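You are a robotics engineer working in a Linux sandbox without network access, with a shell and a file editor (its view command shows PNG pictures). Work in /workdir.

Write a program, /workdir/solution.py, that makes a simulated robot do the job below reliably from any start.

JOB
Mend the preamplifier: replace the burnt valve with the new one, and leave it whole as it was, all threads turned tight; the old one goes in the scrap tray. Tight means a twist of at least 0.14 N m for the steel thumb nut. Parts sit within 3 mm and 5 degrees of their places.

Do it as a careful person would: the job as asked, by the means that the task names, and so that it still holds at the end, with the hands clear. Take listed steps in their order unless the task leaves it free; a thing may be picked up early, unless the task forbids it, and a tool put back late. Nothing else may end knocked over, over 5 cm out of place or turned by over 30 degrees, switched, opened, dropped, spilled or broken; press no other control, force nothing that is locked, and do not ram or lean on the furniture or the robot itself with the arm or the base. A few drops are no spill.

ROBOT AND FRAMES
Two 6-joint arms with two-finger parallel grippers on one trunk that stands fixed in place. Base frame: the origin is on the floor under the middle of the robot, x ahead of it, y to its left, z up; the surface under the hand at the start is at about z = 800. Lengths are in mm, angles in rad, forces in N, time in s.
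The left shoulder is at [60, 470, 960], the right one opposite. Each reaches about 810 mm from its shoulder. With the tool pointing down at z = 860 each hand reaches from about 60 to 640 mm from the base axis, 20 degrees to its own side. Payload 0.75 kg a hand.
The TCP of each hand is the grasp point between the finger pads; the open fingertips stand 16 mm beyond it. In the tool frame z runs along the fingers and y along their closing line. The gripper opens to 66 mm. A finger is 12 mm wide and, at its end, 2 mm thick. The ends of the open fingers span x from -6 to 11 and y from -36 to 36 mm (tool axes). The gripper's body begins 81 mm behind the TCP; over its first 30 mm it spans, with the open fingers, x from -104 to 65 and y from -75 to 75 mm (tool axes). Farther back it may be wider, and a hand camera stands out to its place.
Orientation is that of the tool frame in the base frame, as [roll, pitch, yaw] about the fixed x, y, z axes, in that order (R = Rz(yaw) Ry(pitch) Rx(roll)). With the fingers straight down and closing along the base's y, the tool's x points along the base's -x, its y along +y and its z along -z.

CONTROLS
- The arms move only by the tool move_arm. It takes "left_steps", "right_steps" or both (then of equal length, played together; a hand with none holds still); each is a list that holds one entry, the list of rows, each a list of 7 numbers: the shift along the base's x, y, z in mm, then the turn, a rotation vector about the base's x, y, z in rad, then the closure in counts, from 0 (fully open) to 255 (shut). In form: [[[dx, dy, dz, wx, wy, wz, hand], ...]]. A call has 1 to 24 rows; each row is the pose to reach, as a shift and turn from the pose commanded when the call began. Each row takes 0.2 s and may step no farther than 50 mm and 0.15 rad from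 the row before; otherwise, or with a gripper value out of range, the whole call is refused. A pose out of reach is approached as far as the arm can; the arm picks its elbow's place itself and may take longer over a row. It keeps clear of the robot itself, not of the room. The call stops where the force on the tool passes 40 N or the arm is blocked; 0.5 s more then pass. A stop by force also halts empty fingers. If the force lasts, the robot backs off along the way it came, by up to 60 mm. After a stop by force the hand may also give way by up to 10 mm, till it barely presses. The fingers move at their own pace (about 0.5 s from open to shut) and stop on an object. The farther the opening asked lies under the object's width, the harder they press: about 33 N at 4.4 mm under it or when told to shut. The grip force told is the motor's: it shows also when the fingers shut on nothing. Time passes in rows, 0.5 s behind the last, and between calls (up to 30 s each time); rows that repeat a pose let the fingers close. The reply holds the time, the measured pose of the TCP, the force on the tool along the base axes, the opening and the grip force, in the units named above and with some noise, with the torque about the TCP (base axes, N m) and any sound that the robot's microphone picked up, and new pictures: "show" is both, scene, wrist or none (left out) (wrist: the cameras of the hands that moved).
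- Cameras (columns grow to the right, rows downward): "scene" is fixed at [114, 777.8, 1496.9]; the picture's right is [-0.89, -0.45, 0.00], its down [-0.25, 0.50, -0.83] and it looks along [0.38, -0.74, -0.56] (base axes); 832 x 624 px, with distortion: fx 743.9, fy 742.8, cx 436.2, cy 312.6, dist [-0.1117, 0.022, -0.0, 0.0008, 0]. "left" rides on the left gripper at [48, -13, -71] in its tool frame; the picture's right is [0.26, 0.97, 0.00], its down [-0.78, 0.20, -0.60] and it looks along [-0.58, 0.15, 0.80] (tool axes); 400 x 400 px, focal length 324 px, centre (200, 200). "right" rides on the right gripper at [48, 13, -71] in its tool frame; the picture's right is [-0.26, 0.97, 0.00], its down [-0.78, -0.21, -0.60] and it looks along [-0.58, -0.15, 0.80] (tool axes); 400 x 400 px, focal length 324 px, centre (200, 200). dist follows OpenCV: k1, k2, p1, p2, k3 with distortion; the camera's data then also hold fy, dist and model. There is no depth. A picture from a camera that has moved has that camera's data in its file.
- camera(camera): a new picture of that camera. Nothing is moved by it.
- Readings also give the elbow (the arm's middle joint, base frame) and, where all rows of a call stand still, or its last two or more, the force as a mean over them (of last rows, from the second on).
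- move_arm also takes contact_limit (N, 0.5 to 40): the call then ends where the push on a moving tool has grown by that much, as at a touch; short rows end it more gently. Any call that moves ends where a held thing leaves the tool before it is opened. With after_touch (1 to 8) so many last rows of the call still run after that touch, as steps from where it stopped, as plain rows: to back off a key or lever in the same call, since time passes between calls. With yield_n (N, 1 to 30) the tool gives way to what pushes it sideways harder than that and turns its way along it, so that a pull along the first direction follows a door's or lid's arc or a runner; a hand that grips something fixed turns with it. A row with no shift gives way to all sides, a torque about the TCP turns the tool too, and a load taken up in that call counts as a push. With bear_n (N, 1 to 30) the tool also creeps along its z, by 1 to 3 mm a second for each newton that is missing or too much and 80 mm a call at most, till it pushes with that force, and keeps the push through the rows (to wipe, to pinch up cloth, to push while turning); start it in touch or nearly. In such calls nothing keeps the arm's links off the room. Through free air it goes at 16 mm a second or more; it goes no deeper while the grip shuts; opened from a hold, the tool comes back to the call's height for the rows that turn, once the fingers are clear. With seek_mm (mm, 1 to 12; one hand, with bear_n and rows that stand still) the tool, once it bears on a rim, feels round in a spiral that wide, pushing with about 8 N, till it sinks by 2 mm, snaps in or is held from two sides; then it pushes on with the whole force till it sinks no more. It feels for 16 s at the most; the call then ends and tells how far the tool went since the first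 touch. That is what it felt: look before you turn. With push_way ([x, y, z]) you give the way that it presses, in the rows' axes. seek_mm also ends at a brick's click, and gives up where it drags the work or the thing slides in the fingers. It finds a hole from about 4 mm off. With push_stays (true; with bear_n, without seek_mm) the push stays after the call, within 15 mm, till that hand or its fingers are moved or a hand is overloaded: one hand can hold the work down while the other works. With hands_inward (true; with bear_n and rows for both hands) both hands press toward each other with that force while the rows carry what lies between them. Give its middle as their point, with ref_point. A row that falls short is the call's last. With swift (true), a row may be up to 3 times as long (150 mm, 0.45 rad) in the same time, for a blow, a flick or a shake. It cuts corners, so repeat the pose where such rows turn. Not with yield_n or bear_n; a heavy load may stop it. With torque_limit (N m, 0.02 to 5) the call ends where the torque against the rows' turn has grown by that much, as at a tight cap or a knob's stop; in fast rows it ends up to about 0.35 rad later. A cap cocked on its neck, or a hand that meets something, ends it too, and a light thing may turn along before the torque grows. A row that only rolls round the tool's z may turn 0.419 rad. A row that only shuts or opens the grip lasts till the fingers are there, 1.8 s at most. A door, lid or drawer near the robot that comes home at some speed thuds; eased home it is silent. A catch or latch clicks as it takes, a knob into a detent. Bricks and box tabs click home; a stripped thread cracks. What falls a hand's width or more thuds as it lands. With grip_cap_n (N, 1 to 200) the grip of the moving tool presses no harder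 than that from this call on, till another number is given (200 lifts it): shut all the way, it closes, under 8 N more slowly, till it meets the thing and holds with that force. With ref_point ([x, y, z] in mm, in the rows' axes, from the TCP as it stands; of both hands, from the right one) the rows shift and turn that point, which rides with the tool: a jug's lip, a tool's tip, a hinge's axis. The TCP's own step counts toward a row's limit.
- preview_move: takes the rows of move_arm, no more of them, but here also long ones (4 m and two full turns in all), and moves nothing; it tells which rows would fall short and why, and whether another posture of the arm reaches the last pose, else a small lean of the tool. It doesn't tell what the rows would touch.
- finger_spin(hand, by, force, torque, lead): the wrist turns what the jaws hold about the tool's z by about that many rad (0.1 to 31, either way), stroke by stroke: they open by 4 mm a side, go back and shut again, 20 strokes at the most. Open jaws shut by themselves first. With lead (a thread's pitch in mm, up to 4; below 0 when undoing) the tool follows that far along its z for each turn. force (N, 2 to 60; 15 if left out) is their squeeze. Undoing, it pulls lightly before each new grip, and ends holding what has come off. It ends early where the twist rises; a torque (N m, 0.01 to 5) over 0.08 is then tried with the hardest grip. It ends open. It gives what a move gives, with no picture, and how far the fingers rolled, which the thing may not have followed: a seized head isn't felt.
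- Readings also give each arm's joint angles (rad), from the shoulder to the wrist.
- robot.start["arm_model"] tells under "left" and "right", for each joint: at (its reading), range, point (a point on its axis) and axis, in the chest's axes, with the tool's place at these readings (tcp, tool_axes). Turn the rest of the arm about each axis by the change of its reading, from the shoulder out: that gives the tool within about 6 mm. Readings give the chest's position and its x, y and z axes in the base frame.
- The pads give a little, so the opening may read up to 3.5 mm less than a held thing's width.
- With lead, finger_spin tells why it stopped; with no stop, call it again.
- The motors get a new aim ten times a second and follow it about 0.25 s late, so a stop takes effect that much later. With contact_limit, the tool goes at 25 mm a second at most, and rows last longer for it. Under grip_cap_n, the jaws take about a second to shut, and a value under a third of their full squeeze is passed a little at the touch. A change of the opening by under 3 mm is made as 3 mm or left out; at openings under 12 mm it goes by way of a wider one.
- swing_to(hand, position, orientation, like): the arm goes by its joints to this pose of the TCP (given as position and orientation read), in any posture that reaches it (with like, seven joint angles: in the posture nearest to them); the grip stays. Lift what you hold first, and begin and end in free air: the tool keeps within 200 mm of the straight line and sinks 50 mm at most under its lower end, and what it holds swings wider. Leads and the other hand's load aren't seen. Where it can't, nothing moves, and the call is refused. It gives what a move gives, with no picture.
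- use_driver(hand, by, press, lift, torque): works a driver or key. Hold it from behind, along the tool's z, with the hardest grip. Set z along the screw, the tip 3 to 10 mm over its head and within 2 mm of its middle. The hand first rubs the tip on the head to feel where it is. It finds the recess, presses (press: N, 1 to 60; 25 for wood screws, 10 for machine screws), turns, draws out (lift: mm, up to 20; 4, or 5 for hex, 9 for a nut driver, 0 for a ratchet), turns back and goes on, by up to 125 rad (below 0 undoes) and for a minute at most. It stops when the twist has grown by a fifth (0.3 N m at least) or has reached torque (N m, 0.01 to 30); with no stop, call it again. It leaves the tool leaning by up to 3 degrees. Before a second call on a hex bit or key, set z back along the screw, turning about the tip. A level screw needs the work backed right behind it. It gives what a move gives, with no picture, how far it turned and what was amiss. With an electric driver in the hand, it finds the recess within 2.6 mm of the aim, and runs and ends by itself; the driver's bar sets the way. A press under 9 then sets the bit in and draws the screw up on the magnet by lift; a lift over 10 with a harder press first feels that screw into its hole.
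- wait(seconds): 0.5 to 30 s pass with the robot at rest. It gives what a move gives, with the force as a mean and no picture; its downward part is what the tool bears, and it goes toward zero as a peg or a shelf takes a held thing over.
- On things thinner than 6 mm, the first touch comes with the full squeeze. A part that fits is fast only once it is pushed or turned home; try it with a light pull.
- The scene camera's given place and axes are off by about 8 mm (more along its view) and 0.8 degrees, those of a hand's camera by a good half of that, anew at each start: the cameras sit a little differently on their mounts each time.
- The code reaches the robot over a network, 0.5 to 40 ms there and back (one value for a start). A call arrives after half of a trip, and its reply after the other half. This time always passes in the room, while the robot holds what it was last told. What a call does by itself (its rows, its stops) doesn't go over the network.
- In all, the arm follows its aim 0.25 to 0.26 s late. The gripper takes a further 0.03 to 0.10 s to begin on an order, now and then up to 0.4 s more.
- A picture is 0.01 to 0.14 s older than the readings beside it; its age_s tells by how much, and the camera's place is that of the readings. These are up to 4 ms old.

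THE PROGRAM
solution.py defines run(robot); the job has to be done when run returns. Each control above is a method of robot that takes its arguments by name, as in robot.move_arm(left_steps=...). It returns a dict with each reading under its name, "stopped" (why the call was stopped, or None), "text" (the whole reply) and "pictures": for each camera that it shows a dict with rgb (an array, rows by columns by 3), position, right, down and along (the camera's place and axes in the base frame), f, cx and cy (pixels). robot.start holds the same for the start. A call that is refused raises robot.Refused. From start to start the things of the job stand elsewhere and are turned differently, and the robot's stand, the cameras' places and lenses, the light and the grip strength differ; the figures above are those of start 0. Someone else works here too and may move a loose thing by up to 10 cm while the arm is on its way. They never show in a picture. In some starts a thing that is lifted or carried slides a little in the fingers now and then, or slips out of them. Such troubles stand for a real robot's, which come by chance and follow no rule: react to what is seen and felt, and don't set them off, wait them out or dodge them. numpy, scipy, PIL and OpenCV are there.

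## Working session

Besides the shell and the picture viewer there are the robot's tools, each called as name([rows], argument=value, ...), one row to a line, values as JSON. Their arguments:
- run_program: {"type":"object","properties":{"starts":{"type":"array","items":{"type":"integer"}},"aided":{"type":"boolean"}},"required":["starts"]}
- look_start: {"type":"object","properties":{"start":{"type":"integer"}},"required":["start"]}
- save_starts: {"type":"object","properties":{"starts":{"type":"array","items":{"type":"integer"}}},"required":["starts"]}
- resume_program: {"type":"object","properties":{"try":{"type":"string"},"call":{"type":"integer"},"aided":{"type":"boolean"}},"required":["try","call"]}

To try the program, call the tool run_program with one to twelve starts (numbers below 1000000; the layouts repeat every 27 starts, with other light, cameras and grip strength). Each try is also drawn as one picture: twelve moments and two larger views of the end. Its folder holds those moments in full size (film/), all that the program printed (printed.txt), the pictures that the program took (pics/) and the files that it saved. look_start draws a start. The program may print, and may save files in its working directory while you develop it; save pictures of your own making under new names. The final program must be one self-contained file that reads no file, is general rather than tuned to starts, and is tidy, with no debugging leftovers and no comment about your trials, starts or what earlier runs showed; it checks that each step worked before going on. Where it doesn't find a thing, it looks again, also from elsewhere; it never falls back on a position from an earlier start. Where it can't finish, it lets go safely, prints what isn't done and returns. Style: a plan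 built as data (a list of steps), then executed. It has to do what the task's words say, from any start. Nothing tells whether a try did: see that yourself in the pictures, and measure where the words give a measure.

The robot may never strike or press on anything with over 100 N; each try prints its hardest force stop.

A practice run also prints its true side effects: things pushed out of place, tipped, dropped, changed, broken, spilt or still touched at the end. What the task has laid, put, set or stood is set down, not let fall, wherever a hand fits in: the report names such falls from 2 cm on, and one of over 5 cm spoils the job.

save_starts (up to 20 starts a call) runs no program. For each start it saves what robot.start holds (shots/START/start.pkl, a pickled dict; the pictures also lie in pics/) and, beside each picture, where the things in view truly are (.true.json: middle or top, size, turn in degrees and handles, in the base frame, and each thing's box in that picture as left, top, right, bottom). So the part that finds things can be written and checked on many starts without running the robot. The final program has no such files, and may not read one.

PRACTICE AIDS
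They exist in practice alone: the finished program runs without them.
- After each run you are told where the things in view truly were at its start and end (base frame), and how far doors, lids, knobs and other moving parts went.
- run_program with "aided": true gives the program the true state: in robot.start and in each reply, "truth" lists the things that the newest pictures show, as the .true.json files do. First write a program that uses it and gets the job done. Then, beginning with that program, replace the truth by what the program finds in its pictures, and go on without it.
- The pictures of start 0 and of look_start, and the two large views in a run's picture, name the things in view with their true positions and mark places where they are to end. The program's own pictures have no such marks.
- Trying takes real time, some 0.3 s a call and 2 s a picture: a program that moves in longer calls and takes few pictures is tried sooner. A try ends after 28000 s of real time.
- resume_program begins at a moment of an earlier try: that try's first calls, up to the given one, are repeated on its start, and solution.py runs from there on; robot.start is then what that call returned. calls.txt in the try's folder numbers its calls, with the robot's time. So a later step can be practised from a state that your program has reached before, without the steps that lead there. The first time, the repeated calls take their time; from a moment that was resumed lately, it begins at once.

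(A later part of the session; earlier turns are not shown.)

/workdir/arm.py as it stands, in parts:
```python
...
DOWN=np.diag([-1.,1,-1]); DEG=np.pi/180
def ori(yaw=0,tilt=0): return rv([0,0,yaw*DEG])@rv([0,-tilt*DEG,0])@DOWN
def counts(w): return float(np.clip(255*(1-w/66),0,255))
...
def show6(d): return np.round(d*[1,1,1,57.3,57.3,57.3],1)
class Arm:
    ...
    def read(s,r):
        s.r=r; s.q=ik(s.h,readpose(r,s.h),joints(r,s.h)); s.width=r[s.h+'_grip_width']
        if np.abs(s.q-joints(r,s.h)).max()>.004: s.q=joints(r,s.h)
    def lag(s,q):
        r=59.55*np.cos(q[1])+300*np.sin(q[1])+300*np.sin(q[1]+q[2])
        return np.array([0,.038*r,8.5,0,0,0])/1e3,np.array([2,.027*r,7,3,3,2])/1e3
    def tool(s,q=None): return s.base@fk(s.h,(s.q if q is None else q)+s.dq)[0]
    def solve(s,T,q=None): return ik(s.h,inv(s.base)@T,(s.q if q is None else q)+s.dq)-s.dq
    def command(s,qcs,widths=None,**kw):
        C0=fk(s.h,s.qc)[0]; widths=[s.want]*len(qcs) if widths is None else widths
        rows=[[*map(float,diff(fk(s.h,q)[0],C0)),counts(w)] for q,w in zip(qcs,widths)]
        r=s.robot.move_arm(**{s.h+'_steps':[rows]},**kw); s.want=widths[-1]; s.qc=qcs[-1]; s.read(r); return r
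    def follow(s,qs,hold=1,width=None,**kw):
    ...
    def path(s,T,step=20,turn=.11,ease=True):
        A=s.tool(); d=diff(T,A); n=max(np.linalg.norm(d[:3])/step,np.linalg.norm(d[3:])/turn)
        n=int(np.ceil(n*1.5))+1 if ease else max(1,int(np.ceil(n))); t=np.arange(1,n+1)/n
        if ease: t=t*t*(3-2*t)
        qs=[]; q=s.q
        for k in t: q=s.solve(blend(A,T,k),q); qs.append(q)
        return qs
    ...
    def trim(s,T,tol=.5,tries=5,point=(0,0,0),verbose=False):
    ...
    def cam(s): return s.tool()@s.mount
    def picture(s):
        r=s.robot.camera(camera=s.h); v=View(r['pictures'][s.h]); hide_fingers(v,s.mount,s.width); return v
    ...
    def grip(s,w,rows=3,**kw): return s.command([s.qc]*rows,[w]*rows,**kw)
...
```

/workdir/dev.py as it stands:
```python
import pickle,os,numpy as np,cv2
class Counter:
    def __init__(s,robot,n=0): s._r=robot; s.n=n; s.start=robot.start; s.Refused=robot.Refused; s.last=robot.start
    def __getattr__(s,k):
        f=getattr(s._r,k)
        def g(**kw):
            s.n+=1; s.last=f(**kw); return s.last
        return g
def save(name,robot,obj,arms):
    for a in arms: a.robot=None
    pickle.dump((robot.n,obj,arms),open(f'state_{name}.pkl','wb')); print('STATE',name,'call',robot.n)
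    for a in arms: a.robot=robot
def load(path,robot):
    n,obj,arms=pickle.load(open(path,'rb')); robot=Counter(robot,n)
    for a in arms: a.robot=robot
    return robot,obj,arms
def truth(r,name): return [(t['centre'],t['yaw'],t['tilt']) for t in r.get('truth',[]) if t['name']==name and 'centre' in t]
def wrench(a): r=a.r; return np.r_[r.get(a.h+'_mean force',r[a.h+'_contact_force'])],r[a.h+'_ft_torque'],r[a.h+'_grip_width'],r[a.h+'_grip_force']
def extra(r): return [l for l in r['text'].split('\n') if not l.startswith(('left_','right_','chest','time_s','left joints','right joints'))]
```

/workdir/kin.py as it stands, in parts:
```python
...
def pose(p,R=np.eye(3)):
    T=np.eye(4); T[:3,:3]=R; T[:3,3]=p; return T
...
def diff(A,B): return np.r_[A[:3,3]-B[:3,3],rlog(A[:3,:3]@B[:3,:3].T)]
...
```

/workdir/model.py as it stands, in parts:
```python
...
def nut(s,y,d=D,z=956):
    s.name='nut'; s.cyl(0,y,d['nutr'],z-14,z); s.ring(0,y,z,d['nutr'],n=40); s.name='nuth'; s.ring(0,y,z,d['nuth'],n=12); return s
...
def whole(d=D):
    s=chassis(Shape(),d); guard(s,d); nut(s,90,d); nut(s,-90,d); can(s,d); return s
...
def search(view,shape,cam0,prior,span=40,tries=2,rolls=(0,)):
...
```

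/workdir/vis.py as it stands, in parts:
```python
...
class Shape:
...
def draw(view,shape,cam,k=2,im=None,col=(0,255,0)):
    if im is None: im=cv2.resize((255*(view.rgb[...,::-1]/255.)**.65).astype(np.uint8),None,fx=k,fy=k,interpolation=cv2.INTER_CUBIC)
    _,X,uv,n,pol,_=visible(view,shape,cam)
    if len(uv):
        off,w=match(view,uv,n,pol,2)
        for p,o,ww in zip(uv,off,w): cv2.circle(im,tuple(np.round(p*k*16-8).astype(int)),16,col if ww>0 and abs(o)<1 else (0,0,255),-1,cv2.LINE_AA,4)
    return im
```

View /workdir/v/a.png

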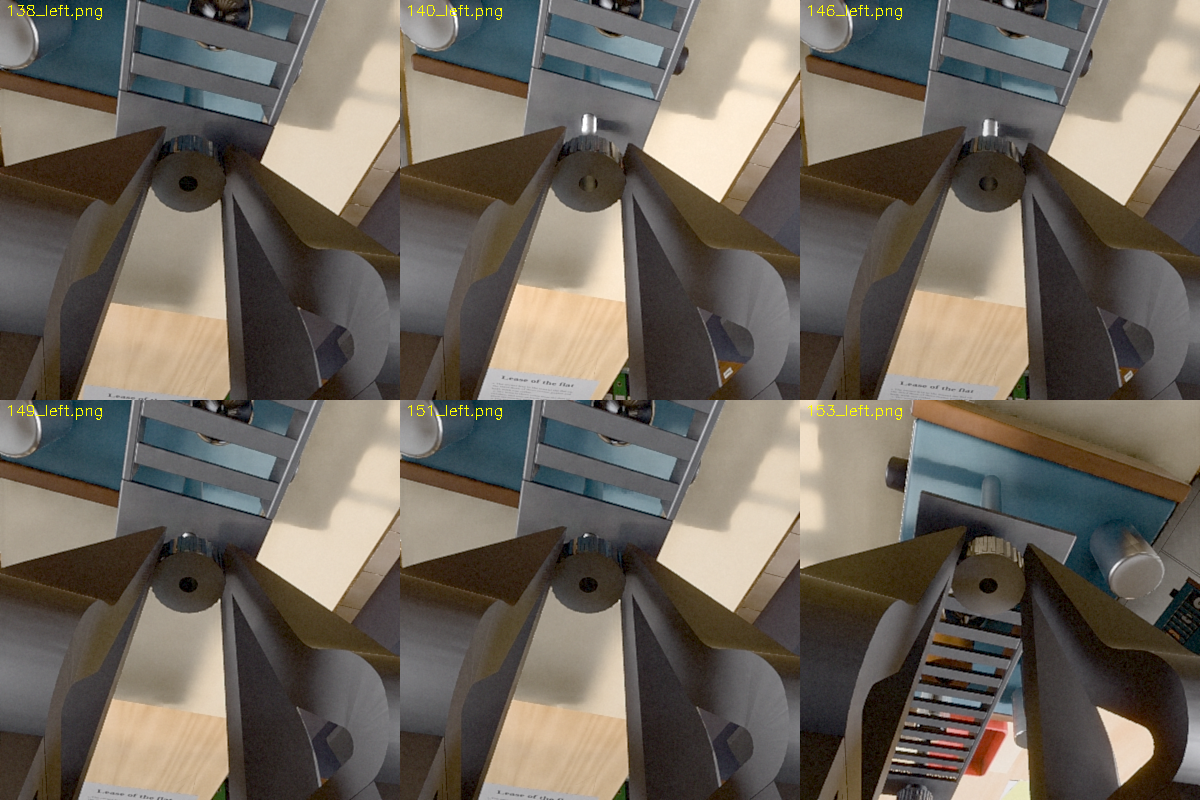

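```bash
cd /workdir; cat > sk.py <<'EOF'
from arm import *
import dev
def skew(p): return np.cross(np.eye(3),p)
def locate(view,shape,cam,guess,sigma,span=10,tries=1):
    """Pose of a thing whose shape is given in its own frame."""
    c0=inv(guess)@cam; J=-np.eye(6); J[:3,3:]=skew(c0[:3,3])
    prior=inv(J@np.diag(np.array(sigma,float)**2)@J.T)
    c,H,sup,n=search(view,shape,c0,prior,span,tries)
    return cam@inv(c),sup,n
def nut_shape(): return nut(Shape(),0,z=14)
def twist(a,by,width,step=.38,**kw):
    n=int(np.ceil(abs(by)/step)); axis=-fk(a.h,a.qc)[0][:3,2]; sg=1 if a.h=='left' else -1
    rows=[[0,0,0,*map(float,axis*by*k/n),counts(width)] for k in range(0 if width!=a.want else 1,n+1)]
    r=a.robot.move_arm(**{a.h+'_steps':[rows]},**kw); a.read(r); a.want=width; a.qc=a.qc+[0,0,0,0,0,sg*by]
    if r['stopped']: a.qc=a.q.copy()
    return r
def lean(a,side,force=0,q=None):
    q=a.q if q is None else q; mid,half=a.lag(q); qc=q-mid; qc[5]=a.qc[5]
    r=np.linalg.norm(fk(a.h,q)[1][:3,1]); qc[1]+=side*half[1]+force*r/200e3
    return a.command([qc,qc])
EOF
cat > solution.py <<'EOF'
import sys; sys.path.insert(0,'/workdir')
from sk import *
def run(robot):
    robot,G,(L,R)=dev.load('/workdir/runs/009_start19/state_nutup.pkl',robot); S=whole()
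    T=pose([0,90,961],ori(0))
    def st(tag,pic=False):
        print(tag,round(L.r['time_s']),show6(diff(L.tool(),T)),dev.wrench(L)[0],L.r['left_ft_torque'][2],round(1e3*(L.qc[5]-L.q[5])),L.width,dev.extra(L.r),dev.truth(robot.camera(camera='left'),'steel thumb nut')[:1] if pic else '')
    v=L.picture()
    N,sup,n=locate(v,nut_shape(),L.mount,pose([0,0,18],DOWN),[2,1,2,.02,.02,.001]); print('in hand',N[:3,3],sup,n,'world',(L.tool()@N)[:3,3])
    cv2.imwrite('a.png',draw(v,nut_shape(),inv(N)@L.mount))
    o=N[:3,3]
    def at(z): R_=ori(90); return pose(np.array([0,90,z])-R_@o,R_)
    L.trim(at(957),point=o); st('over',1)
    for z in (954,951,948,946): L.follow([L.solve(at(z))],hold=1); st('down')
    st('',1); lean(L,1)
    for k in range(16):
        p0=L.tool(); twist(L,-np.pi,0,torque_limit=.12); st('turn',1)
        if L.r['stopped']: break
        twist(L,np.pi,32); st('back')
        if k==0: L.trim(pose([0,90,966.5],ori(90)),tol=.7); st('centred')
        lean(L,.8)
    dev.save('seated',robot,G,[L,R])
    lean(L,0)
    for k in range(8):
        twist(L,-.01,0); st('more')
EOF
```

```text
(no output)
```

resume_program(try="runs/009_start19", call=120, aided=true)

```text
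start 19: the program ran to its end; ended at 255 s after 77 calls; force stops 0; side effects: none; picture: runs/010_start19/film.png
truly, at the start (base frame, mm): valve guard middle [390.0, 165.0, 933.0], turned -90.0 degrees; tall valve middle [390.0, 215.0, 898.0], turned -90.0 degrees; tall valve middle [390.0, 115.0, 898.0], turned -90.0 degrees; new valve middle [310.0, -45.0, 846.0], turned 90.0 degrees; screening can middle [390.0, 165.0, 891.0], turned -90.0 degrees; steel thumb nut middle [390.0, 255.0, 949.0], turned -90.0 degrees; steel thumb nut middle [390.0, 75.0, 949.0], turned -90.0 degrees; burnt valve middle [390.0, 165.0, 889.0], turned -90.0 degrees; scrap tray top [440.0, -55.0, 819.0], turned 90.0 degrees; preamplifier chassis middle [414.0, 165.0, 884.0], turned -90.0 degrees; repair board middle [380.0, 195.0, 813.0], turned -90.0 degrees; scrap tray middle [440.0, -55.0, 828.0], turned 90.0 degrees; preamplifier leaflet middle [630.0, 330.0, 933.0], turned -90.0 degrees
truly, at the end (base frame, mm): valve guard middle [389.0, 166.0, 933.0], turned -90.0 degrees; tall valve middle [389.0, 216.0, 898.0], turned -90.0 degrees; tall valve middle [390.0, 116.0, 898.0], turned -90.0 degrees; new valve middle [310.0, -45.0, 846.0], turned 90.0 degrees; screening can middle [389.0, 166.0, 891.0], turned -90.0 degrees; steel thumb nut middle [389.0, 256.0, 949.0], turned -64.0 degrees; steel thumb nut middle [390.0, 76.0, 949.0], turned -90.0 degrees; scrap tray top [440.0, -55.0, 819.0], turned 90.0 degrees; preamplifier chassis middle [414.0, 166.0, 884.0], turned -90.0 degrees; repair board middle [380.0, 195.0, 813.0], turned -90.0 degrees; preamplifier leaflet middle [630.0, 330.0, 933.0], turned -90.0 degrees; scrap tray middle [440.0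, -55.0, 828.0], turned 90.0 degrees; map sheet middle [350.0, -530.0, 800.0], its own corners [[455.0, -381.0, 800.0], [245.0, -381.0, 800.0], [245.0, -678.0, 800.0], [455.0, -678.0, 800.0]], 100% lying open; loan card middle [580.0, 600.0, 801.0], turned -180.0 degrees; booklet middle [600.0, -260.0, 803.0], turned -97.0 degrees; booklet middle [600.0, -260.0, 801.0], turned -86.0 degrees
 
turn 194 [ -1.    2.6   3.4  -0.1   0.9 -89.1] [-7.2  6.2  0. ] 0.04 -10 19.1 [] [([389.0, 256.0, 952.0], 114.0, 0)]
back 197 [-0.9 -1.1  3.3  0.3  0.3 89.8] [ 2.1 -0.5  2. ] -0.01 4 32.3 [] 
turn 200 [ -1.    2.9   3.   -0.1   0.9 -89.1] [-4.   4.   0.4] 0.03 -11 19.1 [] [([389.0, 256.0, 951.0], -65.0, 0)]
back 203 [-1.  -1.   3.1  0.4  0.2 89.8] [-2.1  1.3 -0.4] -0.01 4 32.3 [] 
turn 208 [ -1.    2.4   2.9   0.    1.  -88.9] [-1.5  4.  -0.1] 0.11 -17 19.5 [] [([389.0, 256.0, 951.0], 115.0, 0)]
back 211 [-0.9 -1.4  3.6  0.4  0.2 90.1] [0.3 0.  1.3] 0.0 -4 32.3 [] 
turn 215 [ -1.    2.9   3.3   0.    1.2 -88.9] [-6.1  4.7 -0.6] 0.02 -15 19.5 [] [([389.0, 256.0, 951.0], -64.0, 0)]
back 218 [-1.3 -1.4  3.4  0.5  0.1 89.8] [ 1.3 -0.4  0.3] 0.0 1 32.3 [] 
turn 223 [ -1.    2.7   3.    0.1   1.2 -89.1] [-2.1  3.8 -0.1] 0.05 -14 19.5 [] [([389.0, 256.0, 950.0], 116.0, 0)]
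back 225 [-1.4 -1.2  3.   0.6  0.  89.5] [ 1.9 -0.6  0.2] 0.03 5 32.3 [] 
turn 229 [ -1.3   2.7   2.8   0.2   1.3 -89.4] [-1.2  2.9 -0.2] 0.05 -11 19.5 [] [([389.0, 256.0, 950.0], -65.0, 0)]
back 232 [-1.5 -1.1  3.   0.7  0.1 89.4] [ 1.9 -0.5  1.1] -0.02 8 32.3 [] 
turn 236 [ -1.5   2.4   2.8   0.    1.4 -89.5] [-5.6  4.8  0.1] 0.05 -8 19.5 [] [([389.0, 256.0, 949.0], 115.0, 0)]
back 239 [-0.6 -2.   3.   0.4  0.2 89.6] [ 4.8 -3.7  3. ] -0.02 5 32.3 [] 
turn 243 [ -1.    3.3   2.6   0.1   1.6 -88.7] [-6.4  6.5 -0.6] 0.1 -20 19.5 [] [([389.0, 256.0, 949.0], -64.0, 0)]
back 245 [-0.1 -2.8  3.3  0.5  0.2 89.3] [-1.  -0.2  0.3] 0.03 8 32.3 [] 
turn 248 [-4.8 -8.9  3.3  0.3  0.7 73.4] [-1.4 -2.4  0.1] -0.11 0 14.5 ['stopped in row 4 (left hand): the torque grew by the amount asked; the commanded pose is now the measured one'] [([389.0, 256.0, 949.0], -70.0, 0)]
STATE seated call 188
more 249 [-4.8 -9.1  3.4  0.3  0.7 73.6] [-0.8 -1.6 -7.8] -0.01 -14 14.5 [] 
more 250 [-4.8 -9.1  3.4  0.3  0.7 73.5] [ -3.1  -0.1 -10.4] 0.04 -22 14.5 [] 
more 251 [-4.9 -9.2  3.4  0.3  0.6 72.5] [ 2.6 -5.1 -5.6] -0.09 -15 14.2 [] 
more 252 [-5.1 -9.3  3.5  0.4  0.7 72. ] [ -2.9  -0.8 -10.5] 0.01 -17 13.9 [] 
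more 252 [-5.2 -9.4  3.4  0.4  0.8 71.3] [ 1.2 -4.3 -5.5] -0.04 -13 13.9 [] 
more 253 [-5.1 -9.5  3.4  0.4  0.8 71. ] [ 0.6 -4.5 -5.9] 0.04 -18 13.9 [] 
more 254 [ -6.1 -12.1   5.1  -0.2   0.9  70.2] [ 0.1 -0.6  0.5] 0.01 0 0.0 ['stopped in row 1 (left hand): the held thing left the tool; the commanded pose is now the measured one'] 
more 255 [ -6.1 -12.1   5.1  -0.2   1.   69.7] [ 0.3 -0.4  0. ] -0.06 -2 0.0 []
```

```bash
cd /workdir; head -n 28 runs/010_start19/printed.txt
```

```text
in hand [-0.7 -0.3 17.6] 0.4049675763763092 33 world [  0.5  90.3 967.2]
over 155 [ 0.   0.1 15.6 -0.3 -0.1 89.8] [ 3.1 -2.9 -3.2] 0.02 -2 19.8 [] [([390.0, 257.0, 965.0], -75.0, 0)]
down 156 [-0.3 -0.4 10.3 -0.4 -0.1 89.7] [-4.3  2.8  1.7] 0.0 8 19.8 [] 
down 157 [ 0.  -1.   8.7 -0.2 -0.1 89.8] [-1.9  1.4  1.4] -0.03 5 19.8 [] 
down 158 [-0.  -0.9  6.  -0.5 -0.  90.1] [ 1.7 -1.9  4.6] -0.07 0 19.5 [] 
down 158 [ 0.2 -0.7  4.3 -0.5 -0.  90.1] [-1.8  0.8  6.2] 0.0 -2 19.5 [] 
 158 [ 0.2 -0.7  4.3 -0.5 -0.  90.1] [-1.8  0.8  6.2] 0.0 -2 19.5 [] [([390.0, 255.0, 954.0], -72.0, 0)]
turn 162 [  0.4   2.    4.    0.2   0.1 -89. ] [-0.6  2.6  1.5] 0.03 -15 19.5 [] [([390.0, 255.0, 953.0], 110.0, 0)]
back 165 [-0.3 -1.5  3.7 -0.3  0.1 89.9] [ 3.8 -2.   2.1] -0.05 0 32.3 [] 
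centred 171 [-1.3  0.6  4.1  0.3  0.1 90.1] [-9.3  5.3 -2.1] -0.06 0 32.3 [] 
turn 175 [ -0.5   0.3   4.   -0.1   0.2 -89.4] [-4.3  2.2 -0.8] 0.05 -9 19.5 [] [([389.0, 256.0, 953.0], -68.0, 0)]
back 178 [-0.9 -0.1  4.3  0.3  0.2 89.9] [ 3.5 -2.7  2.2] 0.02 4 32.3 [] 
turn 181 [ -0.7   1.7   3.9   0.    0.6 -89.3] [-2.9  3.9  0. ] 0.04 -9 19.1 [] [([389.0, 256.0, 953.0], 113.0, 0)]
back 184 [-1.  -0.2  4.   0.3  0.3 89.9] [0.4 0.1 1.1] 0.0 5 32.3 [] 
turn 188 [ -0.7   2.3   3.7  -0.    0.7 -88.9] [-4.4  3.7 -0.6] 0.05 -14 19.1 [] [([389.0, 256.0, 952.0], -66.0, 0)]
back 190 [-0.9 -1.   3.7  0.2  0.3 89.8] [ 3.8 -2.8  1.6] -0.02 6 32.3 [] 
turn 194 [ -1.    2.6   3.4  -0.1   0.9 -89.1] [-7.2  6.2  0. ] 0.04 -10 19.1 [] [([389.0, 256.0, 952.0], 114.0, 0)]
back 197 [-0.9 -1.1  3.3  0.3  0.3 89.8] [ 2.1 -0.5  2. ] -0.01 4 32.3 [] 
turn 200 [ -1.    2.9   3.   -0.1   0.9 -89.1] [-4.   4.   0.4] 0.03 -11 19.1 [] [([389.0, 256.0, 951.0], -65.0, 0)]
back 203 [-1.  -1.   3.1  0.4  0.2 89.8] [-2.1  1.3 -0.4] -0.01 4 32.3 [] 
turn 208 [ -1.    2.4   2.9   0.    1.  -88.9] [-1.5  4.  -0.1] 0.11 -17 19.5 [] [([389.0, 256.0, 951.0], 115.0, 0)]
back 211 [-0.9 -1.4  3.6  0.4  0.2 90.1] [0.3 0.  1.3] 0.0 -4 32.3 [] 
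turn 215 [ -1.    2.9   3.3   0.    1.2 -88.9] [-6.1  4.7 -0.6] 0.02 -15 19.5 [] [([389.0, 256.0, 951.0], -64.0, 0)]
back 218 [-1.3 -1.4  3.4  0.5  0.1 89.8] [ 1.3 -0.4  0.3] 0.0 1 32.3 [] 
turn 223 [ -1.    2.7   3.    0.1   1.2 -89.1] [-2.1  3.8 -0.1] 0.05 -14 19.5 [] [([389.0, 256.0, 950.0], 116.0, 0)]
back 225 [-1.4 -1.2  3.   0.6  0.  89.5] [ 1.9 -0.6  0.2] 0.03 5 32.3 [] 
turn 229 [ -1.3   2.7   2.8   0.2   1.3 -89.4] [-1.2  2.9 -0.2] 0.05 -11 19.5 [] [([389.0, 256.0, 950.0], -65.0, 0)]
back 232 [-1.5 -1.1  3.   0.7  0.1 89.4] [ 1.9 -0.5  1.1] -0.02 8 32.3 [] 
```

```bash
cd /workdir; cat >> sk.py <<'EOF'
def twist(a,by,width,pivot=(2.5,0,14),step=.36,hold=0,**kw):
    n=int(np.ceil(abs(by)/step)); sg=1 if a.h=='left' else -1; P=pose(pivot)
    at=lambda q:(a.tool(q)@P)[:2,3]; goal=at(a.q); q=a.q.copy(); qc=a.qc.copy(); qcs=[qc.copy()]*(width!=a.want); half=a.lag(q)[1]
    for k in range(n):
        prev=q.copy(); q[5]+=sg*by/n
        J=np.stack([(at(q+1e-4*np.eye(6)[j])-at(q))/1e-4 for j in (3,4)],1); q[3:5]+=np.linalg.solve(J,goal-at(q))
        qc[5]+=sg*by/n
        if abs(by)>.3: qc[3:5]=(q+np.clip((q-prev)/5e-4,-1,1)*half)[3:5]
        qcs.append(qc.copy())
    qcs+=qcs[-1:]*hold
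    r=a.command(qcs,[width]*len(qcs),swift=True,**kw)
    if r['stopped']: a.qc=a.q.copy()
    return r
EOF
cat > solution.py <<'EOF'
import sys; sys.path.insert(0,'/workdir')
from sk import *
def run(robot):
    robot,G,(L,R)=dev.load('/workdir/runs/009_start19/state_nutup.pkl',robot); S=whole()
    T=pose([0,90,961],ori(0)); PV=pose([2.5,0,0])
    def st(tag,pic=False):
        print(tag,round(L.r['time_s']),show6(diff(L.tool()@PV,T)),dev.wrench(L)[0],L.r['left_ft_torque'][2],round(1e3*(L.qc[5]-L.q[5])),L.width,L.r['left_grip_force'],dev.extra(L.r),dev.truth(robot.camera(camera='left'),'steel thumb nut')[:1] if pic else '')
    o=np.array([-1,0,17.6])
    def at(z): R_=ori(90); return pose(np.array([0,90,z])-R_@o,R_)
    L.trim(at(957),point=o)
    for z in (954,951,948,946): L.follow([L.solve(at(z))],hold=1)
    st('on',1); lean(L,0); L.grip(32,1)
    L.trim(pose([0,90,963.5],ori(90))@inv(PV),tol=.4); st('centred')
    for k in range(16):
        lean(L,.6)
        twist(L,-np.pi,20.5); st('turn',k>10 or k==0)
        if L.r['left_ft_torque'][2]>.12: break
        twist(L,np.pi,32); st('back')
    twist(L,np.pi/2,32)
    dev.save('seated',robot,G,[L,R])
    lean(L,0); L.grip(0,1)
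    for k in range(14):
        twist(L,-.015,0,hold=2); st('more',k%4==3)
EOF
```

```text
(no output)
```

resume_program(try="runs/009_start19", call=120, aided=true)

```text
start 19: the program ran to its end; ended at 283 s after 91 calls; force stops 0; side effects: none; picture: runs/011_start19/film.png
truly, at the start (base frame, mm): valve guard middle [390.0, 165.0, 933.0], turned -90.0 degrees; tall valve middle [390.0, 215.0, 898.0], turned -90.0 degrees; tall valve middle [390.0, 115.0, 898.0], turned -90.0 degrees; new valve middle [310.0, -45.0, 846.0], turned 90.0 degrees; screening can middle [390.0, 165.0, 891.0], turned -90.0 degrees; steel thumb nut middle [390.0, 255.0, 949.0], turned -90.0 degrees; steel thumb nut middle [390.0, 75.0, 949.0], turned -90.0 degrees; burnt valve middle [390.0, 165.0, 889.0], turned -90.0 degrees; scrap tray top [440.0, -55.0, 819.0], turned 90.0 degrees; preamplifier chassis middle [414.0, 165.0, 884.0], turned -90.0 degrees; repair board middle [380.0, 195.0, 813.0], turned -90.0 degrees; scrap tray middle [440.0, -55.0, 828.0], turned 90.0 degrees; preamplifier leaflet middle [630.0, 330.0, 933.0], turned -90.0 degrees
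truly, at the end (base frame, mm): valve guard middle [382.0, 168.0, 933.0], turned -85.0 degrees; tall valve middle [377.0, 218.0, 898.0], turned -85.0 degrees; tall valve middle [386.0, 118.0, 898.0], turned -85.0 degrees; new valve middle [310.0, -45.0, 846.0], turned 90.0 degrees; screening can middle [382.0, 168.0, 891.0], turned -85.0 degrees; steel thumb nut middle [374.0, 258.0, 953.0], turned -64.0 degrees; steel thumb nut middle [390.0, 78.0, 949.0], turned -85.0 degrees; scrap tray top [440.0, -55.0, 819.0], turned 90.0 degrees; preamplifier chassis middle [406.0, 170.0, 884.0], turned -85.0 degrees; repair board middle [380.0, 195.0, 813.0], turned -90.0 degrees; preamplifier leaflet middle [630.0, 330.0, 933.0], turned -90.0 degrees; map sheet middle [350.0, -530.0, 800.0], its own corners [[455.0, -381.0, 800.0], [245.0, -381.0, 800.0], [245.0, -678.0, 800.0], [455.0, -678.0, 800.0]], 100% lying open; scrap tray middle [440.0, -55.0, 828.0], turned 90.0 degrees; booklet middle [600.0, -260.0, 803.0], turned -97.0 degrees; booklet middle [600.0, -260.0, 801.0], turned -86.0 degrees
0.01 322 32.3 0.1 [] 
turn 246 [-41.8  56.5 100.   12.6  31.2 -34.8] [ 3.7 -1.8 -2.2] -0.01 309 20.5 0.2 [] [([374.0, 258.0, 953.0], -64.0, 0)]
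back 248 [-46.   58.3 105.1  44.3 -17.8 137.1] [-11.1   7.1  -4.4] 0.01 327 32.3 0.1 [] 
turn 250 [-45.1  59.  110.7  44.9 -16.9 134.1] [ 0.4 -1.   2.1] 0.0 -2756 20.5 0.0 ['left hand out of reach, approached as far as the arm can: row 2 (row 2: joint 5 at its end (1 is at the shoulder); short by 5.0 mm and 0.279 rad)'] [([374.0, 258.0, 953.0], -64.0, 0)]
back 252 [-44.7  59.7 110.6  45.  -19.  138. ] [ 2.5 -2.3  1.6] -0.02 314 32.3 0.0 ['left hand out of reach, approached as far as the arm can: row 2 (row 2: joint 5, 6 at its end (1 is at the shoulder); short by 4.0 mm and 0.279 rad)'] 
turn 255 [-44.5  59.5 107.3  14.2  33.3 -34.1] [ 7.8 -5.5  3.2] -0.05 304 20.5 0.0 [] [([374.0, 258.0, 953.0], -64.0, 0)]
back 258 [-44.9  59.9 107.9  44.9 -18.9 137.8] [-7.6  3.1 -3.8] -0.03 317 32.3 0.2 [] 
turn 262 [-44.4  60.3 104.7  14.3  33.3 -34.1] [12.8 -6.7  4. ] -0.01 305 20.5 0.0 [] [([374.0, 258.0, 953.0], -64.0, 0)]
back 264 [-45.3  60.1 105.6  44.9 -19.2 137.6] [-8.   4.9 -6.4] 0.0 318 32.3 0.0 [] 
STATE seated call 192
more 268 [-46.6  63.2 108.2  46.  -20.1 137.4] [ 2.  -1.4  0.1] 0.02 1876 0.0 22.7 [] 
more 269 [-46.7  63.3 108.2  46.  -19.5 136.3] [ 4.4 -3.   1.4] 0.04 1882 0.0 23.3 [] 
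more 270 [-46.6  63.4 108.2  46.  -19.2 135.5] [ 2.3 -1.6  0.6] 0.02 1881 0.0 23.5 [] 
more 272 [-46.6  63.4 108.3  46.  -19.  134.9] [-2.1  1.2 -1.8] 0.02 1879 0.0 22.9 [] [([374.0, 258.0, 953.0], -64.0, 0)]
more 273 [-46.5  63.5 108.3  45.9 -18.5 133.8] [ 2.7 -2.   0.4] -0.01 1883 0.0 23.2 [] 
more 274 [-46.7  63.6 108.3  45.9 -18.2 133.1] [ 2.2 -1.6  0.9] -0.02 1882 0.0 22.9 [] 
more 275 [-46.6  63.8 108.3  45.9 -17.9 132.3] [ 2.3 -1.7  0.6] -0.01 1883 0.0 23.6 [] 
more 276 [-46.1  63.6 108.   45.6 -17.3 131.5] [ 4.3 -2.8  1.2] 0.01 1883 0.0 22.8 [] [([374.0, 258.0, 953.0], -64.0, 0)]
more 277 [-46.6  63.8 108.4  45.8 -17.1 130.9] [ 0.8 -0.3 -1.4] 0.0 1879 0.0 22.7 [] 
more 278 [-46.7  63.6 108.5  45.7 -16.6 129.8] [ 0.4 -0.1 -0.6] 0.01 1885 0.0 22.9 [] 
more 279 [-46.6  63.6 108.5  45.7 -16.3 129.1] [-2.1  1.1 -1.9] 0.04 1883 0.0 23.1 [] 
more 280 [-46.7  63.5 108.5  45.7 -15.9 128.5] [-2.3  1.  -2.2] 0.02 1879 0.0 22.9 [] [([374.0, 258.0, 953.0], -64.0, 0)]
more 282 [-46.7  63.4 108.6  45.5 -15.4 127.4] [-1.4  1.  -1.7] 0.0 1884 0.0 22.8 [] 
more 283 [-46.7  63.4 108.7  45.5 -15.1 126.6] [ 2.2 -1.6  0.4] 0.0 1884 0.0 23.2 []
```

```bash
cd /workdir; head -n 30 runs/011_start19/printed.txt
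```

```text
on 158 [ 0.1 -4.   4.5 -0.5 -0.  90. ] [-6.4  3.9 -0.9] 0.01 2 19.5 32.7 [] [([390.0, 256.0, 954.0], -74.0, 0)]
centred 166 [-0.  -0.2  2.8 -0.4 -0.1 90.3] [-3.9  2.6 -2.5] 0.01 -3 31.4 0.1 [] 
turn 170 [ -0.1   2.8   2.7  -0.8  -0.9 -88.9] [-5.8  4.5  0.7] 0.0 -11 21.4 4.1 [] [([390.0, 256.0, 954.0], 127.0, 0)]
back 172 [-1.2  0.3  2.9  0.1 -0.1 89.7] [ 4.2 -2.5  0.8] 0.01 5 31.7 0.0 [] 
turn 177 [ -0.3   4.3   3.1  -0.6  -0.5 -88.9] [ 0.2  0.7 -0.9] -0.01 0 19.8 30.2 ['stopped in row 10 (left hand): the held thing left the tool; the commanded pose is now the measured one'] 
back 179 [-2.9  4.3  3.   2.8 -0.1 90.1] [-8.6  4.2 -2.2] -0.05 7 32.0 0.1 [] 
turn 183 [  4.6   9.2  10.9   2.    0.8 -20.6] [-0.8  0.4 -1.5] 0.01 0 20.5 0.1 ['stopped in row 7 (left hand): the held thing left the tool; the commanded pose is now the measured one'] 
back 186 [  8.8  18.6  13.2   5.3  -4.1 142.2] [-2.9  5.8 -0.3] -0.09 318 31.7 0.1 ['left hand out of reach, approached as far as the arm can: row 10 (row 10: joint 6 at its end (1 is at the shoulder); short by 2.0 mm and 0.314 rad)'] 
turn 189 [  4.7  22.1  15.2   3.    4.5 -37.1] [11.2 -7.4  1.1] -0.05 312 20.5 0.0 [] 
back 192 [  2.4  22.9  20.    9.3  -5.3 141.9] [-9.6  5.  -3.2] -0.02 320 32.3 0.0 [] 
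turn 196 [ -0.7  26.2  22.9   3.7   7.5 -37.1] [12.  -8.1  2.6] -0.04 316 20.5 0.0 [] 
back 198 [ -4.   26.7  27.3  13.4  -6.1 141.7] [-8.3  4.5 -2.4] -0.04 321 32.3 0.1 [] 
turn 202 [ -7.1  30.2  30.7   4.7  10.5 -36.8] [ 8.1 -4.6  0. ] -0.01 310 20.5 0.0 [] 
back 204 [ -9.8  30.5  35.5  17.1  -7.5 141.4] [-9.4  5.1 -3.8] 0.02 318 32.3 0.1 [] 
turn 208 [-12.   33.1  39.    5.7  13.4 -36.8] [ 5.7 -3.5 -1.6] -0.01 310 20.5 0.0 [] 
back 211 [-14.8  34.1  44.1  21.   -8.7 140.9] [-8.1  5.5 -3.3] 0.0 321 32.3 0.1 [] 
turn 214 [-16.9  37.   48.3   6.6  16.5 -36.7] [ 4.8 -4.7 -1. ] 0.01 312 20.5 0.1 [] 
back 217 [-20.1  38.7  52.6  25.  -10.  140.5] [-9.9  5.1 -3.8] -0.03 322 32.3 0.1 [] 
turn 220 [-22.4  41.3  57.3   7.8  19.5 -36.5] [ 6.2 -3.7 -1.5] 0.01 312 20.5 0.0 [] 
back 223 [-25.2  43.2  62.6  28.8 -11.7 140. ] [-6.4  4.1 -2.4] 0.0 322 32.3 0.1 [] 
turn 227 [-26.6  45.7  68.3   9.1  22.3 -35.8] [ 6.3 -4.  -0.1] -0.01 307 20.5 0.0 [] 
back 229 [-30.6  47.1  72.7  32.5 -13.1 139.4] [-7.8  4.2 -2.4] 0.01 323 32.3 0.0 [] 
turn 233 [-33.   49.6  78.3  10.2  25.7 -35.8] [ 8.4 -5.3  1. ] 0.0 312 20.5 0.2 [] 
back 236 [-36.5  50.9  83.2  36.7 -14.4 138.9] [-10.6   6.9  -4.8] -0.01 320 32.3 0.0 [] 
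turn 239 [-37.3  52.7  88.5  11.3  28.4 -35.4] [12.7 -6.8  2.8] -0.02 311 20.5 0.0 [] [([374.0, 258.0, 953.0], -64.0, 0)]
back 242 [-41.2  54.1  93.6  40.3 -15.9 138.1] [-7.7  5.5 -3.7] -0.01 322 32.3 0.1 [] 
turn 246 [-41.8  56.5 100.   12.6  31.2 -34.8] [ 3.7 -1.8 -2.2] -0.01 309 20.5 0.2 [] [([374.0, 258.0, 953.0], -64.0, 0)]
back 248 [-46.   58.3 105.1  44.3 -17.8 137.1] [-11.1   7.1  -4.4] 0.01 327 32.3 0.1 [] 
turn 250 [-45.1  59.  110.7  44.9 -16.9 134.1] [ 0.4 -1.   2.1] 0.0 -2756 20.5 0.0 ['left hand out of reach, approached as far as the arm can: row 2 (row 2: joint 5 at its end (1 is at the shoulder); short by 5.0 mm and 0.279 rad)'] [([374.0, 258.0, 953.0], -64.0, 0)]
back 252 [-44.7  59.7 110.6  45.  -19.  138. ] [ 2.5 -2.3  1.6] -0.02 314 32.3 0.0 ['left hand out of reach, approached as far as the arm can: row 2 (row 2: joint 5, 6 at its end (1 is at the shoulder); short by 4.0 mm and 0.279 rad)'] 
```

```bash
cd /workdir; cat > solution.py <<'EOF'
import sys; sys.path.insert(0,'/workdir')
from sk import *
def run(robot):
    robot,G,(L,R)=dev.load('/workdir/runs/009_start19/state_nutup.pkl',robot); S=whole()
    L.go(pose([0,90,1000],ori(90)))
    def st(tag): print(tag,np.round(L.q[5]/DEG),np.round(1e3*(L.q-L.qc)),np.round(1e3*(L.q-q0))[:5],L.r['left_ft_torque'])
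    q0=L.q; st('start')
    e=np.eye(6)
    for sg in(-1,1):
        for k in range(6):
            L.command([L.qc+e[5]*sg*.26*i for i in(1,2,3)]); st('roll')
    for j in(3,4,5):
        for d in [8,8,8,-8,-8,-8,-8,-8,8,8]:
            L.command([L.qc+e[j]*d/1e3]*2); print(j+1,d,round(1e3*(L.q-L.qc)[j]),end=' | ')
        print()
EOF
```

```text
(no output)
```

resume_program(try="runs/009_start19", call=120)

```text
start 19: the program ran to its end; ended at 191 s after 43 calls; force stops 0; side effects: guard nut is still touched; picture: runs/012_start19/film.png
truly, at the start (base frame, mm): valve guard middle [390.0, 165.0, 933.0], turned -90.0 degrees; tall valve middle [390.0, 215.0, 898.0], turned -90.0 degrees; tall valve middle [390.0, 115.0, 898.0], turned -90.0 degrees; new valve middle [310.0, -45.0, 846.0], turned 90.0 degrees; screening can middle [390.0, 165.0, 891.0], turned -90.0 degrees; steel thumb nut middle [390.0, 255.0, 949.0], turned -90.0 degrees; steel thumb nut middle [390.0, 75.0, 949.0], turned -90.0 degrees; burnt valve middle [390.0, 165.0, 889.0], turned -90.0 degrees; scrap tray top [440.0, -55.0, 819.0], turned 90.0 degrees; preamplifier chassis middle [414.0, 165.0, 884.0], turned -90.0 degrees; repair board middle [380.0, 195.0, 813.0], turned -90.0 degrees; scrap tray middle [440.0, -55.0, 828.0], turned 90.0 degrees; preamplifier leaflet middle [630.0, 330.0, 933.0], turned -90.0 degrees
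truly, at the end (base frame, mm): valve guard middle [390.0, 165.0, 933.0], turned -90.0 degrees; tall valve middle [390.0, 215.0, 898.0], turned -90.0 degrees; tall valve middle [390.0, 115.0, 898.0], turned -90.0 degrees; new valve middle [310.0, -45.0, 846.0], turned 90.0 degrees; screening can middle [390.0, 165.0, 891.0], turned -90.0 degrees; steel thumb nut middle [390.0, 256.0, 996.0], turned -75.0 degrees; steel thumb nut middle [390.0, 75.0, 949.0], turned -90.0 degrees; scrap tray top [440.0, -55.0, 819.0], turned 90.0 degrees; preamplifier chassis middle [415.0, 165.0, 884.0], turned -90.0 degrees; repair board middle [380.0, 195.0, 813.0], turned -90.0 degrees; preamplifier leaflet middle [630.0, 330.0, 933.0], turned -90.0 degrees; scrap tray middle [440.0, -55.0, 828.0], turned 90.0 degrees; map sheet middle [350.0, -530.0, 800.0], its own corners [[455.0, -381.0, 800.0], [245.0, -381.0, 800.0], [245.0, -678.0, 800.0], [455.0, -678.0, 800.0]], 100% lying open; booklet middle [600.0, -260.0, 803.0], turned -97.0 degrees; booklet middle [600.0, -260.0, 801.0], turned -86.0 degrees; loan card middle [580.0, 600.0, 801.0], turned -180.0 degrees
start 124.0 [-5. 25. 15.  3. -3. -2.] [0. 0. 0. 0. 0.] [-0.21, -0.18, 0.01]
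roll 80.0 [-1. 24. 14. -3. -2.  7.] [ 4. -1. -2. -6.  1.] [0.22, 0.17, -0.03]
roll 35.0 [-2. 23. 12.  2. -3.  9.] [ 3. -2. -3. -1.  0.] [-0.18, -0.1, 0.03]
roll -9.0 [-2. 24.  8.  3. -1.  8.] [ 3. -1. -8. -0.  2.] [-0.24, -0.17, 0.07]
roll -54.0 [-2. 23.  7.  2.  1.  5.] [ 2. -2. -8. -1.  4.] [-0.08, -0.18, 0.0]
roll -99.0 [-1. 24.  5. -2.  4.  8.] [  3.  -1. -11.  -5.   7.] [-0.05, -0.02, 0.03]
roll -143.0 [-0. 24.  5. -2.  2.  9.] [  4.  -2. -11.  -5.   5.] [0.1, 0.01, -0.02]
roll -99.0 [ 1. 22.  6. -3.  2. -0.] [ 5. -3. -9. -6.  5.] [-0.07, -0.1, -0.01]
roll -55.0 [ 0. 22.  5. -0.  3. -5.] [  5.  -3. -10.  -3.   6.] [0.08, 0.06, 0.0]
roll -10.0 [ 0. 22.  5.  2.  1. -2.] [  5.  -4. -10.  -1.   4.] [0.08, 0.2, -0.02]
roll 35.0 [ 1. 22.  4.  2.  3. -4.] [  5.  -3. -11.  -1.   6.] [0.03, 0.21, 0.02]
roll 79.0 [ 1. 21.  5.  1. -1. -5.] [  6.  -4. -10.  -2.   2.] [0.06, -0.12, -0.01]
roll 124.0 [ 1. 21.  5. -2. -1. -6.] [  6.  -4. -10.  -5.   2.] [-0.06, -0.24, -0.01]
4 8 -6 | 4 8 -9 | 4 8 0 | 4 -8 7 | 4 -8 4 | 4 -8 0 | 4 -8 -2 | 4 -8 3 | 4 8 -6 | 4 8 -5 | 
5 8 -5 | 5 8 -13 | 5 8 -5 | 5 -8 -1 | 5 -8 4 | 5 -8 9 | 5 -8 5 | 5 -8 -1 | 5 8 -6 | 5 8 -5 | 
6 8 -6 | 6 8 -1 | 6 8 -9 | 6 -8 -1 | 6 -8 9 | 6 -8 2 | 6 -8 7 | 6 -8 15 | 6 8 6 | 6 8 -2 |
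```

```bash
cd /workdir; cat >> sk.py <<'EOF'
def twist(a,by,width,pivot=(2.5,0,14),step=.36,hold=0,**kw):
    n=int(np.ceil(abs(by)/step)); sg=1 if a.h=='left' else -1; P=pose(pivot)
    at=lambda q:(a.tool(q)@P)[:2,3]; goal=at(a.q); q=a.q.copy(); qc=a.qc.copy(); qcs=[qc.copy()]*(width!=a.want)
    for k in range(n):
        prev=q.copy(); q[5]+=sg*by/n
        J=np.stack([(at(q+1e-4*np.eye(6)[j])-at(q))/1e-4 for j in (3,4)],1); q[3:5]+=np.linalg.solve(J,goal-at(q))
        qc=qc+(q-prev)*[1,1,1,1.3,1.3,1]; qcs.append(qc)
    qcs+=qcs[-1:]*hold
    r=a.command(qcs,[width]*len(qcs),swift=True,**kw)
    if r['stopped']: a.qc=a.q.copy()
    return r
def nudge_to(a,target,point,gain=.7):
    P=pose(point); at=lambda q:(a.tool(q)@P)[:3,3]; e=np.array(target)-at(a.q)
    J=np.stack([(at(a.q+1e-4*d)-at(a.q))/1e-4 for d in np.eye(6)[:3]],1)
    qc=a.qc+np.r_[gain*np.linalg.solve(J,e),0,0,0]; a.command([qc]); return e
EOF
cat > solution.py <<'EOF'
import sys; sys.path.insert(0,'/workdir')
from sk import *
def run(robot):
    robot,G,(L,R)=dev.load('/workdir/runs/009_start19/state_nutup.pkl',robot); S=whole()
    T=pose([0,90,961],ori(0)); PV=pose([2.5,0,0])
    def st(tag,pic=False):
        print(tag,round(L.r['time_s']),show6(diff(L.tool()@PV,T)),dev.wrench(L)[0],L.r['left_ft_torque'][2],round(1e3*(L.qc[5]-L.q[5])),L.width,L.r['left_grip_force'],dev.extra(L.r),dev.truth(robot.camera(camera='left'),'steel thumb nut')[:1] if pic else '')
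    o=np.array([-1,0,17.6])
    def at(z): R_=ori(90); return pose(np.array([0,90,z])-R_@o,R_)
    L.trim(at(957),point=o)
    for z in (954,951,948,946): L.follow([L.solve(at(z))],hold=1)
    st('on',1); lean(L,0); L.grip(32,1)
    L.trim(pose([0,90,964.5],ori(90))@inv(PV),tol=.4); st('centred'); lean(L,0)
    for k in range(16):
        twist(L,-np.pi,0,torque_limit=.12); st('turn',k>11 or k==0)
        if L.r['stopped']: break
        twist(L,np.pi,32); nudge_to(L,[0,90,964.5-.3*k],(2.5,0,0))
        if k%3==0: st('back')
    dev.save('seated',robot,G,[L,R])
    lean(L,0)
    for k in range(14):
        twist(L,-.02,0,hold=2); st('more',k%4==3)
EOF
```

```text
(no output)
```

resume_program(try="runs/009_start19", call=120, aided=true)

```text
start 19: the program ran to its end; ended at 264 s after 75 calls; force stops 0; side effects: guard nut is still touched; picture: runs/013_start19/film.png
truly, at the start (base frame, mm): valve guard middle [390.0, 165.0, 933.0], turned -90.0 degrees; tall valve middle [390.0, 215.0, 898.0], turned -90.0 degrees; tall valve middle [390.0, 115.0, 898.0], turned -90.0 degrees; new valve middle [310.0, -45.0, 846.0], turned 90.0 degrees; screening can middle [390.0, 165.0, 891.0], turned -90.0 degrees; steel thumb nut middle [390.0, 255.0, 949.0], turned -90.0 degrees; steel thumb nut middle [390.0, 75.0, 949.0], turned -90.0 degrees; burnt valve middle [390.0, 165.0, 889.0], turned -90.0 degrees; scrap tray top [440.0, -55.0, 819.0], turned 90.0 degrees; preamplifier chassis middle [414.0, 165.0, 884.0], turned -90.0 degrees; repair board middle [380.0, 195.0, 813.0], turned -90.0 degrees; scrap tray middle [440.0, -55.0, 828.0], turned 90.0 degrees; preamplifier leaflet middle [630.0, 330.0, 933.0], turned -90.0 degrees
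truly, at the end (base frame, mm): valve guard middle [390.0, 166.0, 933.0], turned -90.0 degrees; tall valve middle [390.0, 216.0, 898.0], turned -90.0 degrees; tall valve middle [390.0, 116.0, 898.0], turned -90.0 degrees; new valve middle [310.0, -45.0, 846.0], turned 90.0 degrees; screening can middle [390.0, 166.0, 891.0], turned -90.0 degrees; steel thumb nut middle [390.0, 256.0, 949.0], turned -110.0 degrees; steel thumb nut middle [390.0, 76.0, 949.0], turned -90.0 degrees; scrap tray top [440.0, -55.0, 819.0], turned 90.0 degrees; preamplifier chassis middle [414.0, 166.0, 884.0], turned -90.0 degrees; repair board middle [380.0, 195.0, 813.0], turned -90.0 degrees; preamplifier leaflet middle [630.0, 330.0, 933.0], turned -90.0 degrees; scrap tray middle [440.0, -55.0, 828.0], turned 90.0 degrees; map sheet middle [350.0, -530.0, 800.0], its own corners [[455.0, -381.0, 800.0], [245.0, -381.0, 800.0], [245.0, -678.0, 800.0], [455.0, -678.0, 800.0]], 100% lying open; loan card middle [580.0, 600.0, 801.0], turned -180.0 degrees; booklet middle [600.0, -260.0, 803.0], turned -97.0 degrees; booklet middle [600.0, -260.0, 801.0], turned -86.0 degrees
0.5   1.8   3.3  -1.1  -1.2 -88.8] [-3.   2.8  0.2] 0.02 -13 19.5 33.4 [] 
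back 193 [-0.1 -0.   3.7 -0.5 -0.1 89.9] [ 2.9 -2.3 -1.1] -0.01 1 32.3 0.1 [] 
turn 196 [ -0.1   1.7   3.4  -1.2  -1.2 -88.8] [-0.5  1.4 -0.6] 0.03 -10 19.5 33.1 [] 
turn 203 [ -0.2   2.3   3.3  -1.2  -1.3 -89.1] [-2.6  2.3 -0.7] 0.0 -5 19.5 33.1 [] 
turn 209 [ -0.4   2.2   3.1  -1.3  -1.1 -89. ] [-2.7  1.9  0.4] 0.0 -5 19.1 33.2 [] 
back 212 [ 0.4  0.4  3.1 -0.4 -0.1 90.1] [ 4.6 -2.4  1.6] 0.02 -2 32.3 0.0 [] 
turn 215 [ -0.1   2.1   2.8  -1.2  -1.1 -88.7] [-3.1  3.   0.2] 0.01 -13 19.5 33.5 [] 
turn 222 [ -0.3   2.4   2.3  -1.1  -0.9 -88.6] [-1.3  2.5  2.1] 0.0 -16 19.1 32.6 [] 
turn 228 [ -0.5   2.1   1.6  -1.4  -0.9 -89.1] [-3.8  2.7  1. ] -0.01 -3 19.5 33.5 [] 
back 232 [-0.4  0.4  1.5  0.1  0.1 90. ] [-0.2  0.5  1.9] -0.01 1 32.3 0.0 [] 
turn 235 [ -0.    2.    0.9  -1.1  -0.6 -88.8] [-6.4  4.4  0.3] -0.02 -12 19.5 33.0 [] 
turn 242 [ -0.3   2.4   0.3  -1.3  -0.6 -88.7] [-6.1  4.4  0.5] 0.0 -11 19.5 33.2 [] 
turn 247 [-1.2 -0.1 -0.5 -0.1  0.  53.7] [ 3.2 -0.5  1.6] -0.36 0 19.5 32.8 ['stopped in row 4 (left hand): the torque grew by the amount asked; the commanded pose is now the measured one'] [([390.0, 256.0, 949.0], -106.0, 0)]
STATE seated call 177
more 249 [-1.3 -0.3 -0.2 -0.1  0.1 54.4] [ -1.7   1.  -10.7] -0.1 -33 19.5 32.5 [] 
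more 250 [-1.5 -0.2 -0.3 -0.1  0.2 54.2] [ -3.5   1.1 -12. ] 0.05 -48 19.5 33.4 [] 
more 252 [-1.4 -0.2 -0.2 -0.1  0.  53.5] [-0.4 -0.4 -9.9] 0.19 -58 19.1 33.2 [] 
more 253 [-1.4 -0.2 -0.2 -0.1  0.1 52.8] [-0.3 -0.4 -9.8] 0.25 -64 19.1 33.0 [] [([390.0, 256.0, 949.0], -105.0, 0)]
more 254 [-1.3 -0.2 -0.1 -0.1  0.1 51.9] [-0.2 -0.8 -8.8] 0.25 -69 19.1 33.6 [] 
more 255 [-1.3 -0.2 -0.1 -0.3  0.2 50.9] [ 5.4 -3.8 -2.4] 0.22 -69 19.1 32.9 [] 
more 256 [-1.3 -0.1 -0.1 -0.3  0.2 50.3] [-1.  -0.4 -7.4] 0.33 -79 19.5 32.7 [] 
more 257 [-1.4 -0.2  0.  -0.3  0.2 49.4] [-1.4  0.  -8.2] 0.36 -81 19.5 32.7 [] [([390.0, 256.0, 949.0], -106.0, 0)]
more 258 [-1.4 -0.2  0.  -0.2  0.1 48.3] [-1.2 -0.4 -8.3] 0.44 -85 19.5 32.6 [] 
more 259 [-1.4 -0.2  0.1 -0.4  0.3 47.1] [ 4.1 -3.6 -4. ] 0.38 -81 19.5 33.1 [] 
more 260 [-1.5 -0.2  0.1 -0.5  0.4 46.1] [-2.5 -0.  -8.7] 0.48 -81 19.5 32.9 [] 
more 262 [-1.6 -0.3  0.1 -0.4  0.4 45.2] [-2.6  0.1 -9.4] 0.47 -87 19.5 32.9 [] [([390.0, 256.0, 949.0], -108.0, 0)]
more 263 [-1.7 -0.2  0.  -0.5  0.4 44.2] [-2.5 -0.5 -9.3] 0.47 -87 19.5 33.0 [] 
more 264 [-1.7 -0.3  0.1 -0.5  0.4 43.2] [-2.5  0.  -9.3] 0.49 -91 19.5 33.3 []
```

```bash
cd /workdir; head -n 12 runs/013_start19/printed.txt
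```

```text
on 158 [ 0.2 -3.8  4.3 -0.6 -0.2 90.1] [ 1.7 -1.1  6.3] -0.09 -1 19.5 32.8 [] [([390.0, 255.0, 954.0], -72.0, 0)]
centred 166 [-0.6  0.   2.5 -0.2 -0.  90.1] [ 3.2 -2.4  3.4] 0.05 -3 32.3 0.0 [] 
turn 170 [ -0.2   1.8   2.4  -1.   -1.3 -88.9] [-2.7  3.1 -6.2] 0.05 -11 19.5 32.8 [] [([390.0, 256.0, 953.0], 113.0, 0)]
back 173 [-0.9 -0.4  2.9 -0.3  0.  90. ] [ 3.6 -3.  -2.3] 0.01 -1 32.3 0.1 [] 
turn 176 [ -0.3   2.1   2.9  -1.1  -1.1 -88.7] [ 2.8  0.4 -0.8] 0.04 -13 19.1 33.2 [] 
turn 183 [ -0.3   1.8   3.2  -0.9  -1.3 -88.7] [0.5 0.3 0.8] -0.06 -17 19.5 32.8 [] 
turn 189 [ -0.5   1.8   3.3  -1.1  -1.2 -88.8] [-3.   2.8  0.2] 0.02 -13 19.5 33.4 [] 
back 193 [-0.1 -0.   3.7 -0.5 -0.1 89.9] [ 2.9 -2.3 -1.1] -0.01 1 32.3 0.1 [] 
turn 196 [ -0.1   1.7   3.4  -1.2  -1.2 -88.8] [-0.5  1.4 -0.6] 0.03 -10 19.5 33.1 [] 
turn 203 [ -0.2   2.3   3.3  -1.2  -1.3 -89.1] [-2.6  2.3 -0.7] 0.0 -5 19.5 33.1 [] 
turn 209 [ -0.4   2.2   3.1  -1.3  -1.1 -89. ] [-2.7  1.9  0.4] 0.0 -5 19.1 33.2 [] 
back 212 [ 0.4  0.4  3.1 -0.4 -0.1 90.1] [ 4.6 -2.4  1.6] 0.02 -2 32.3 0.0 [] 
```

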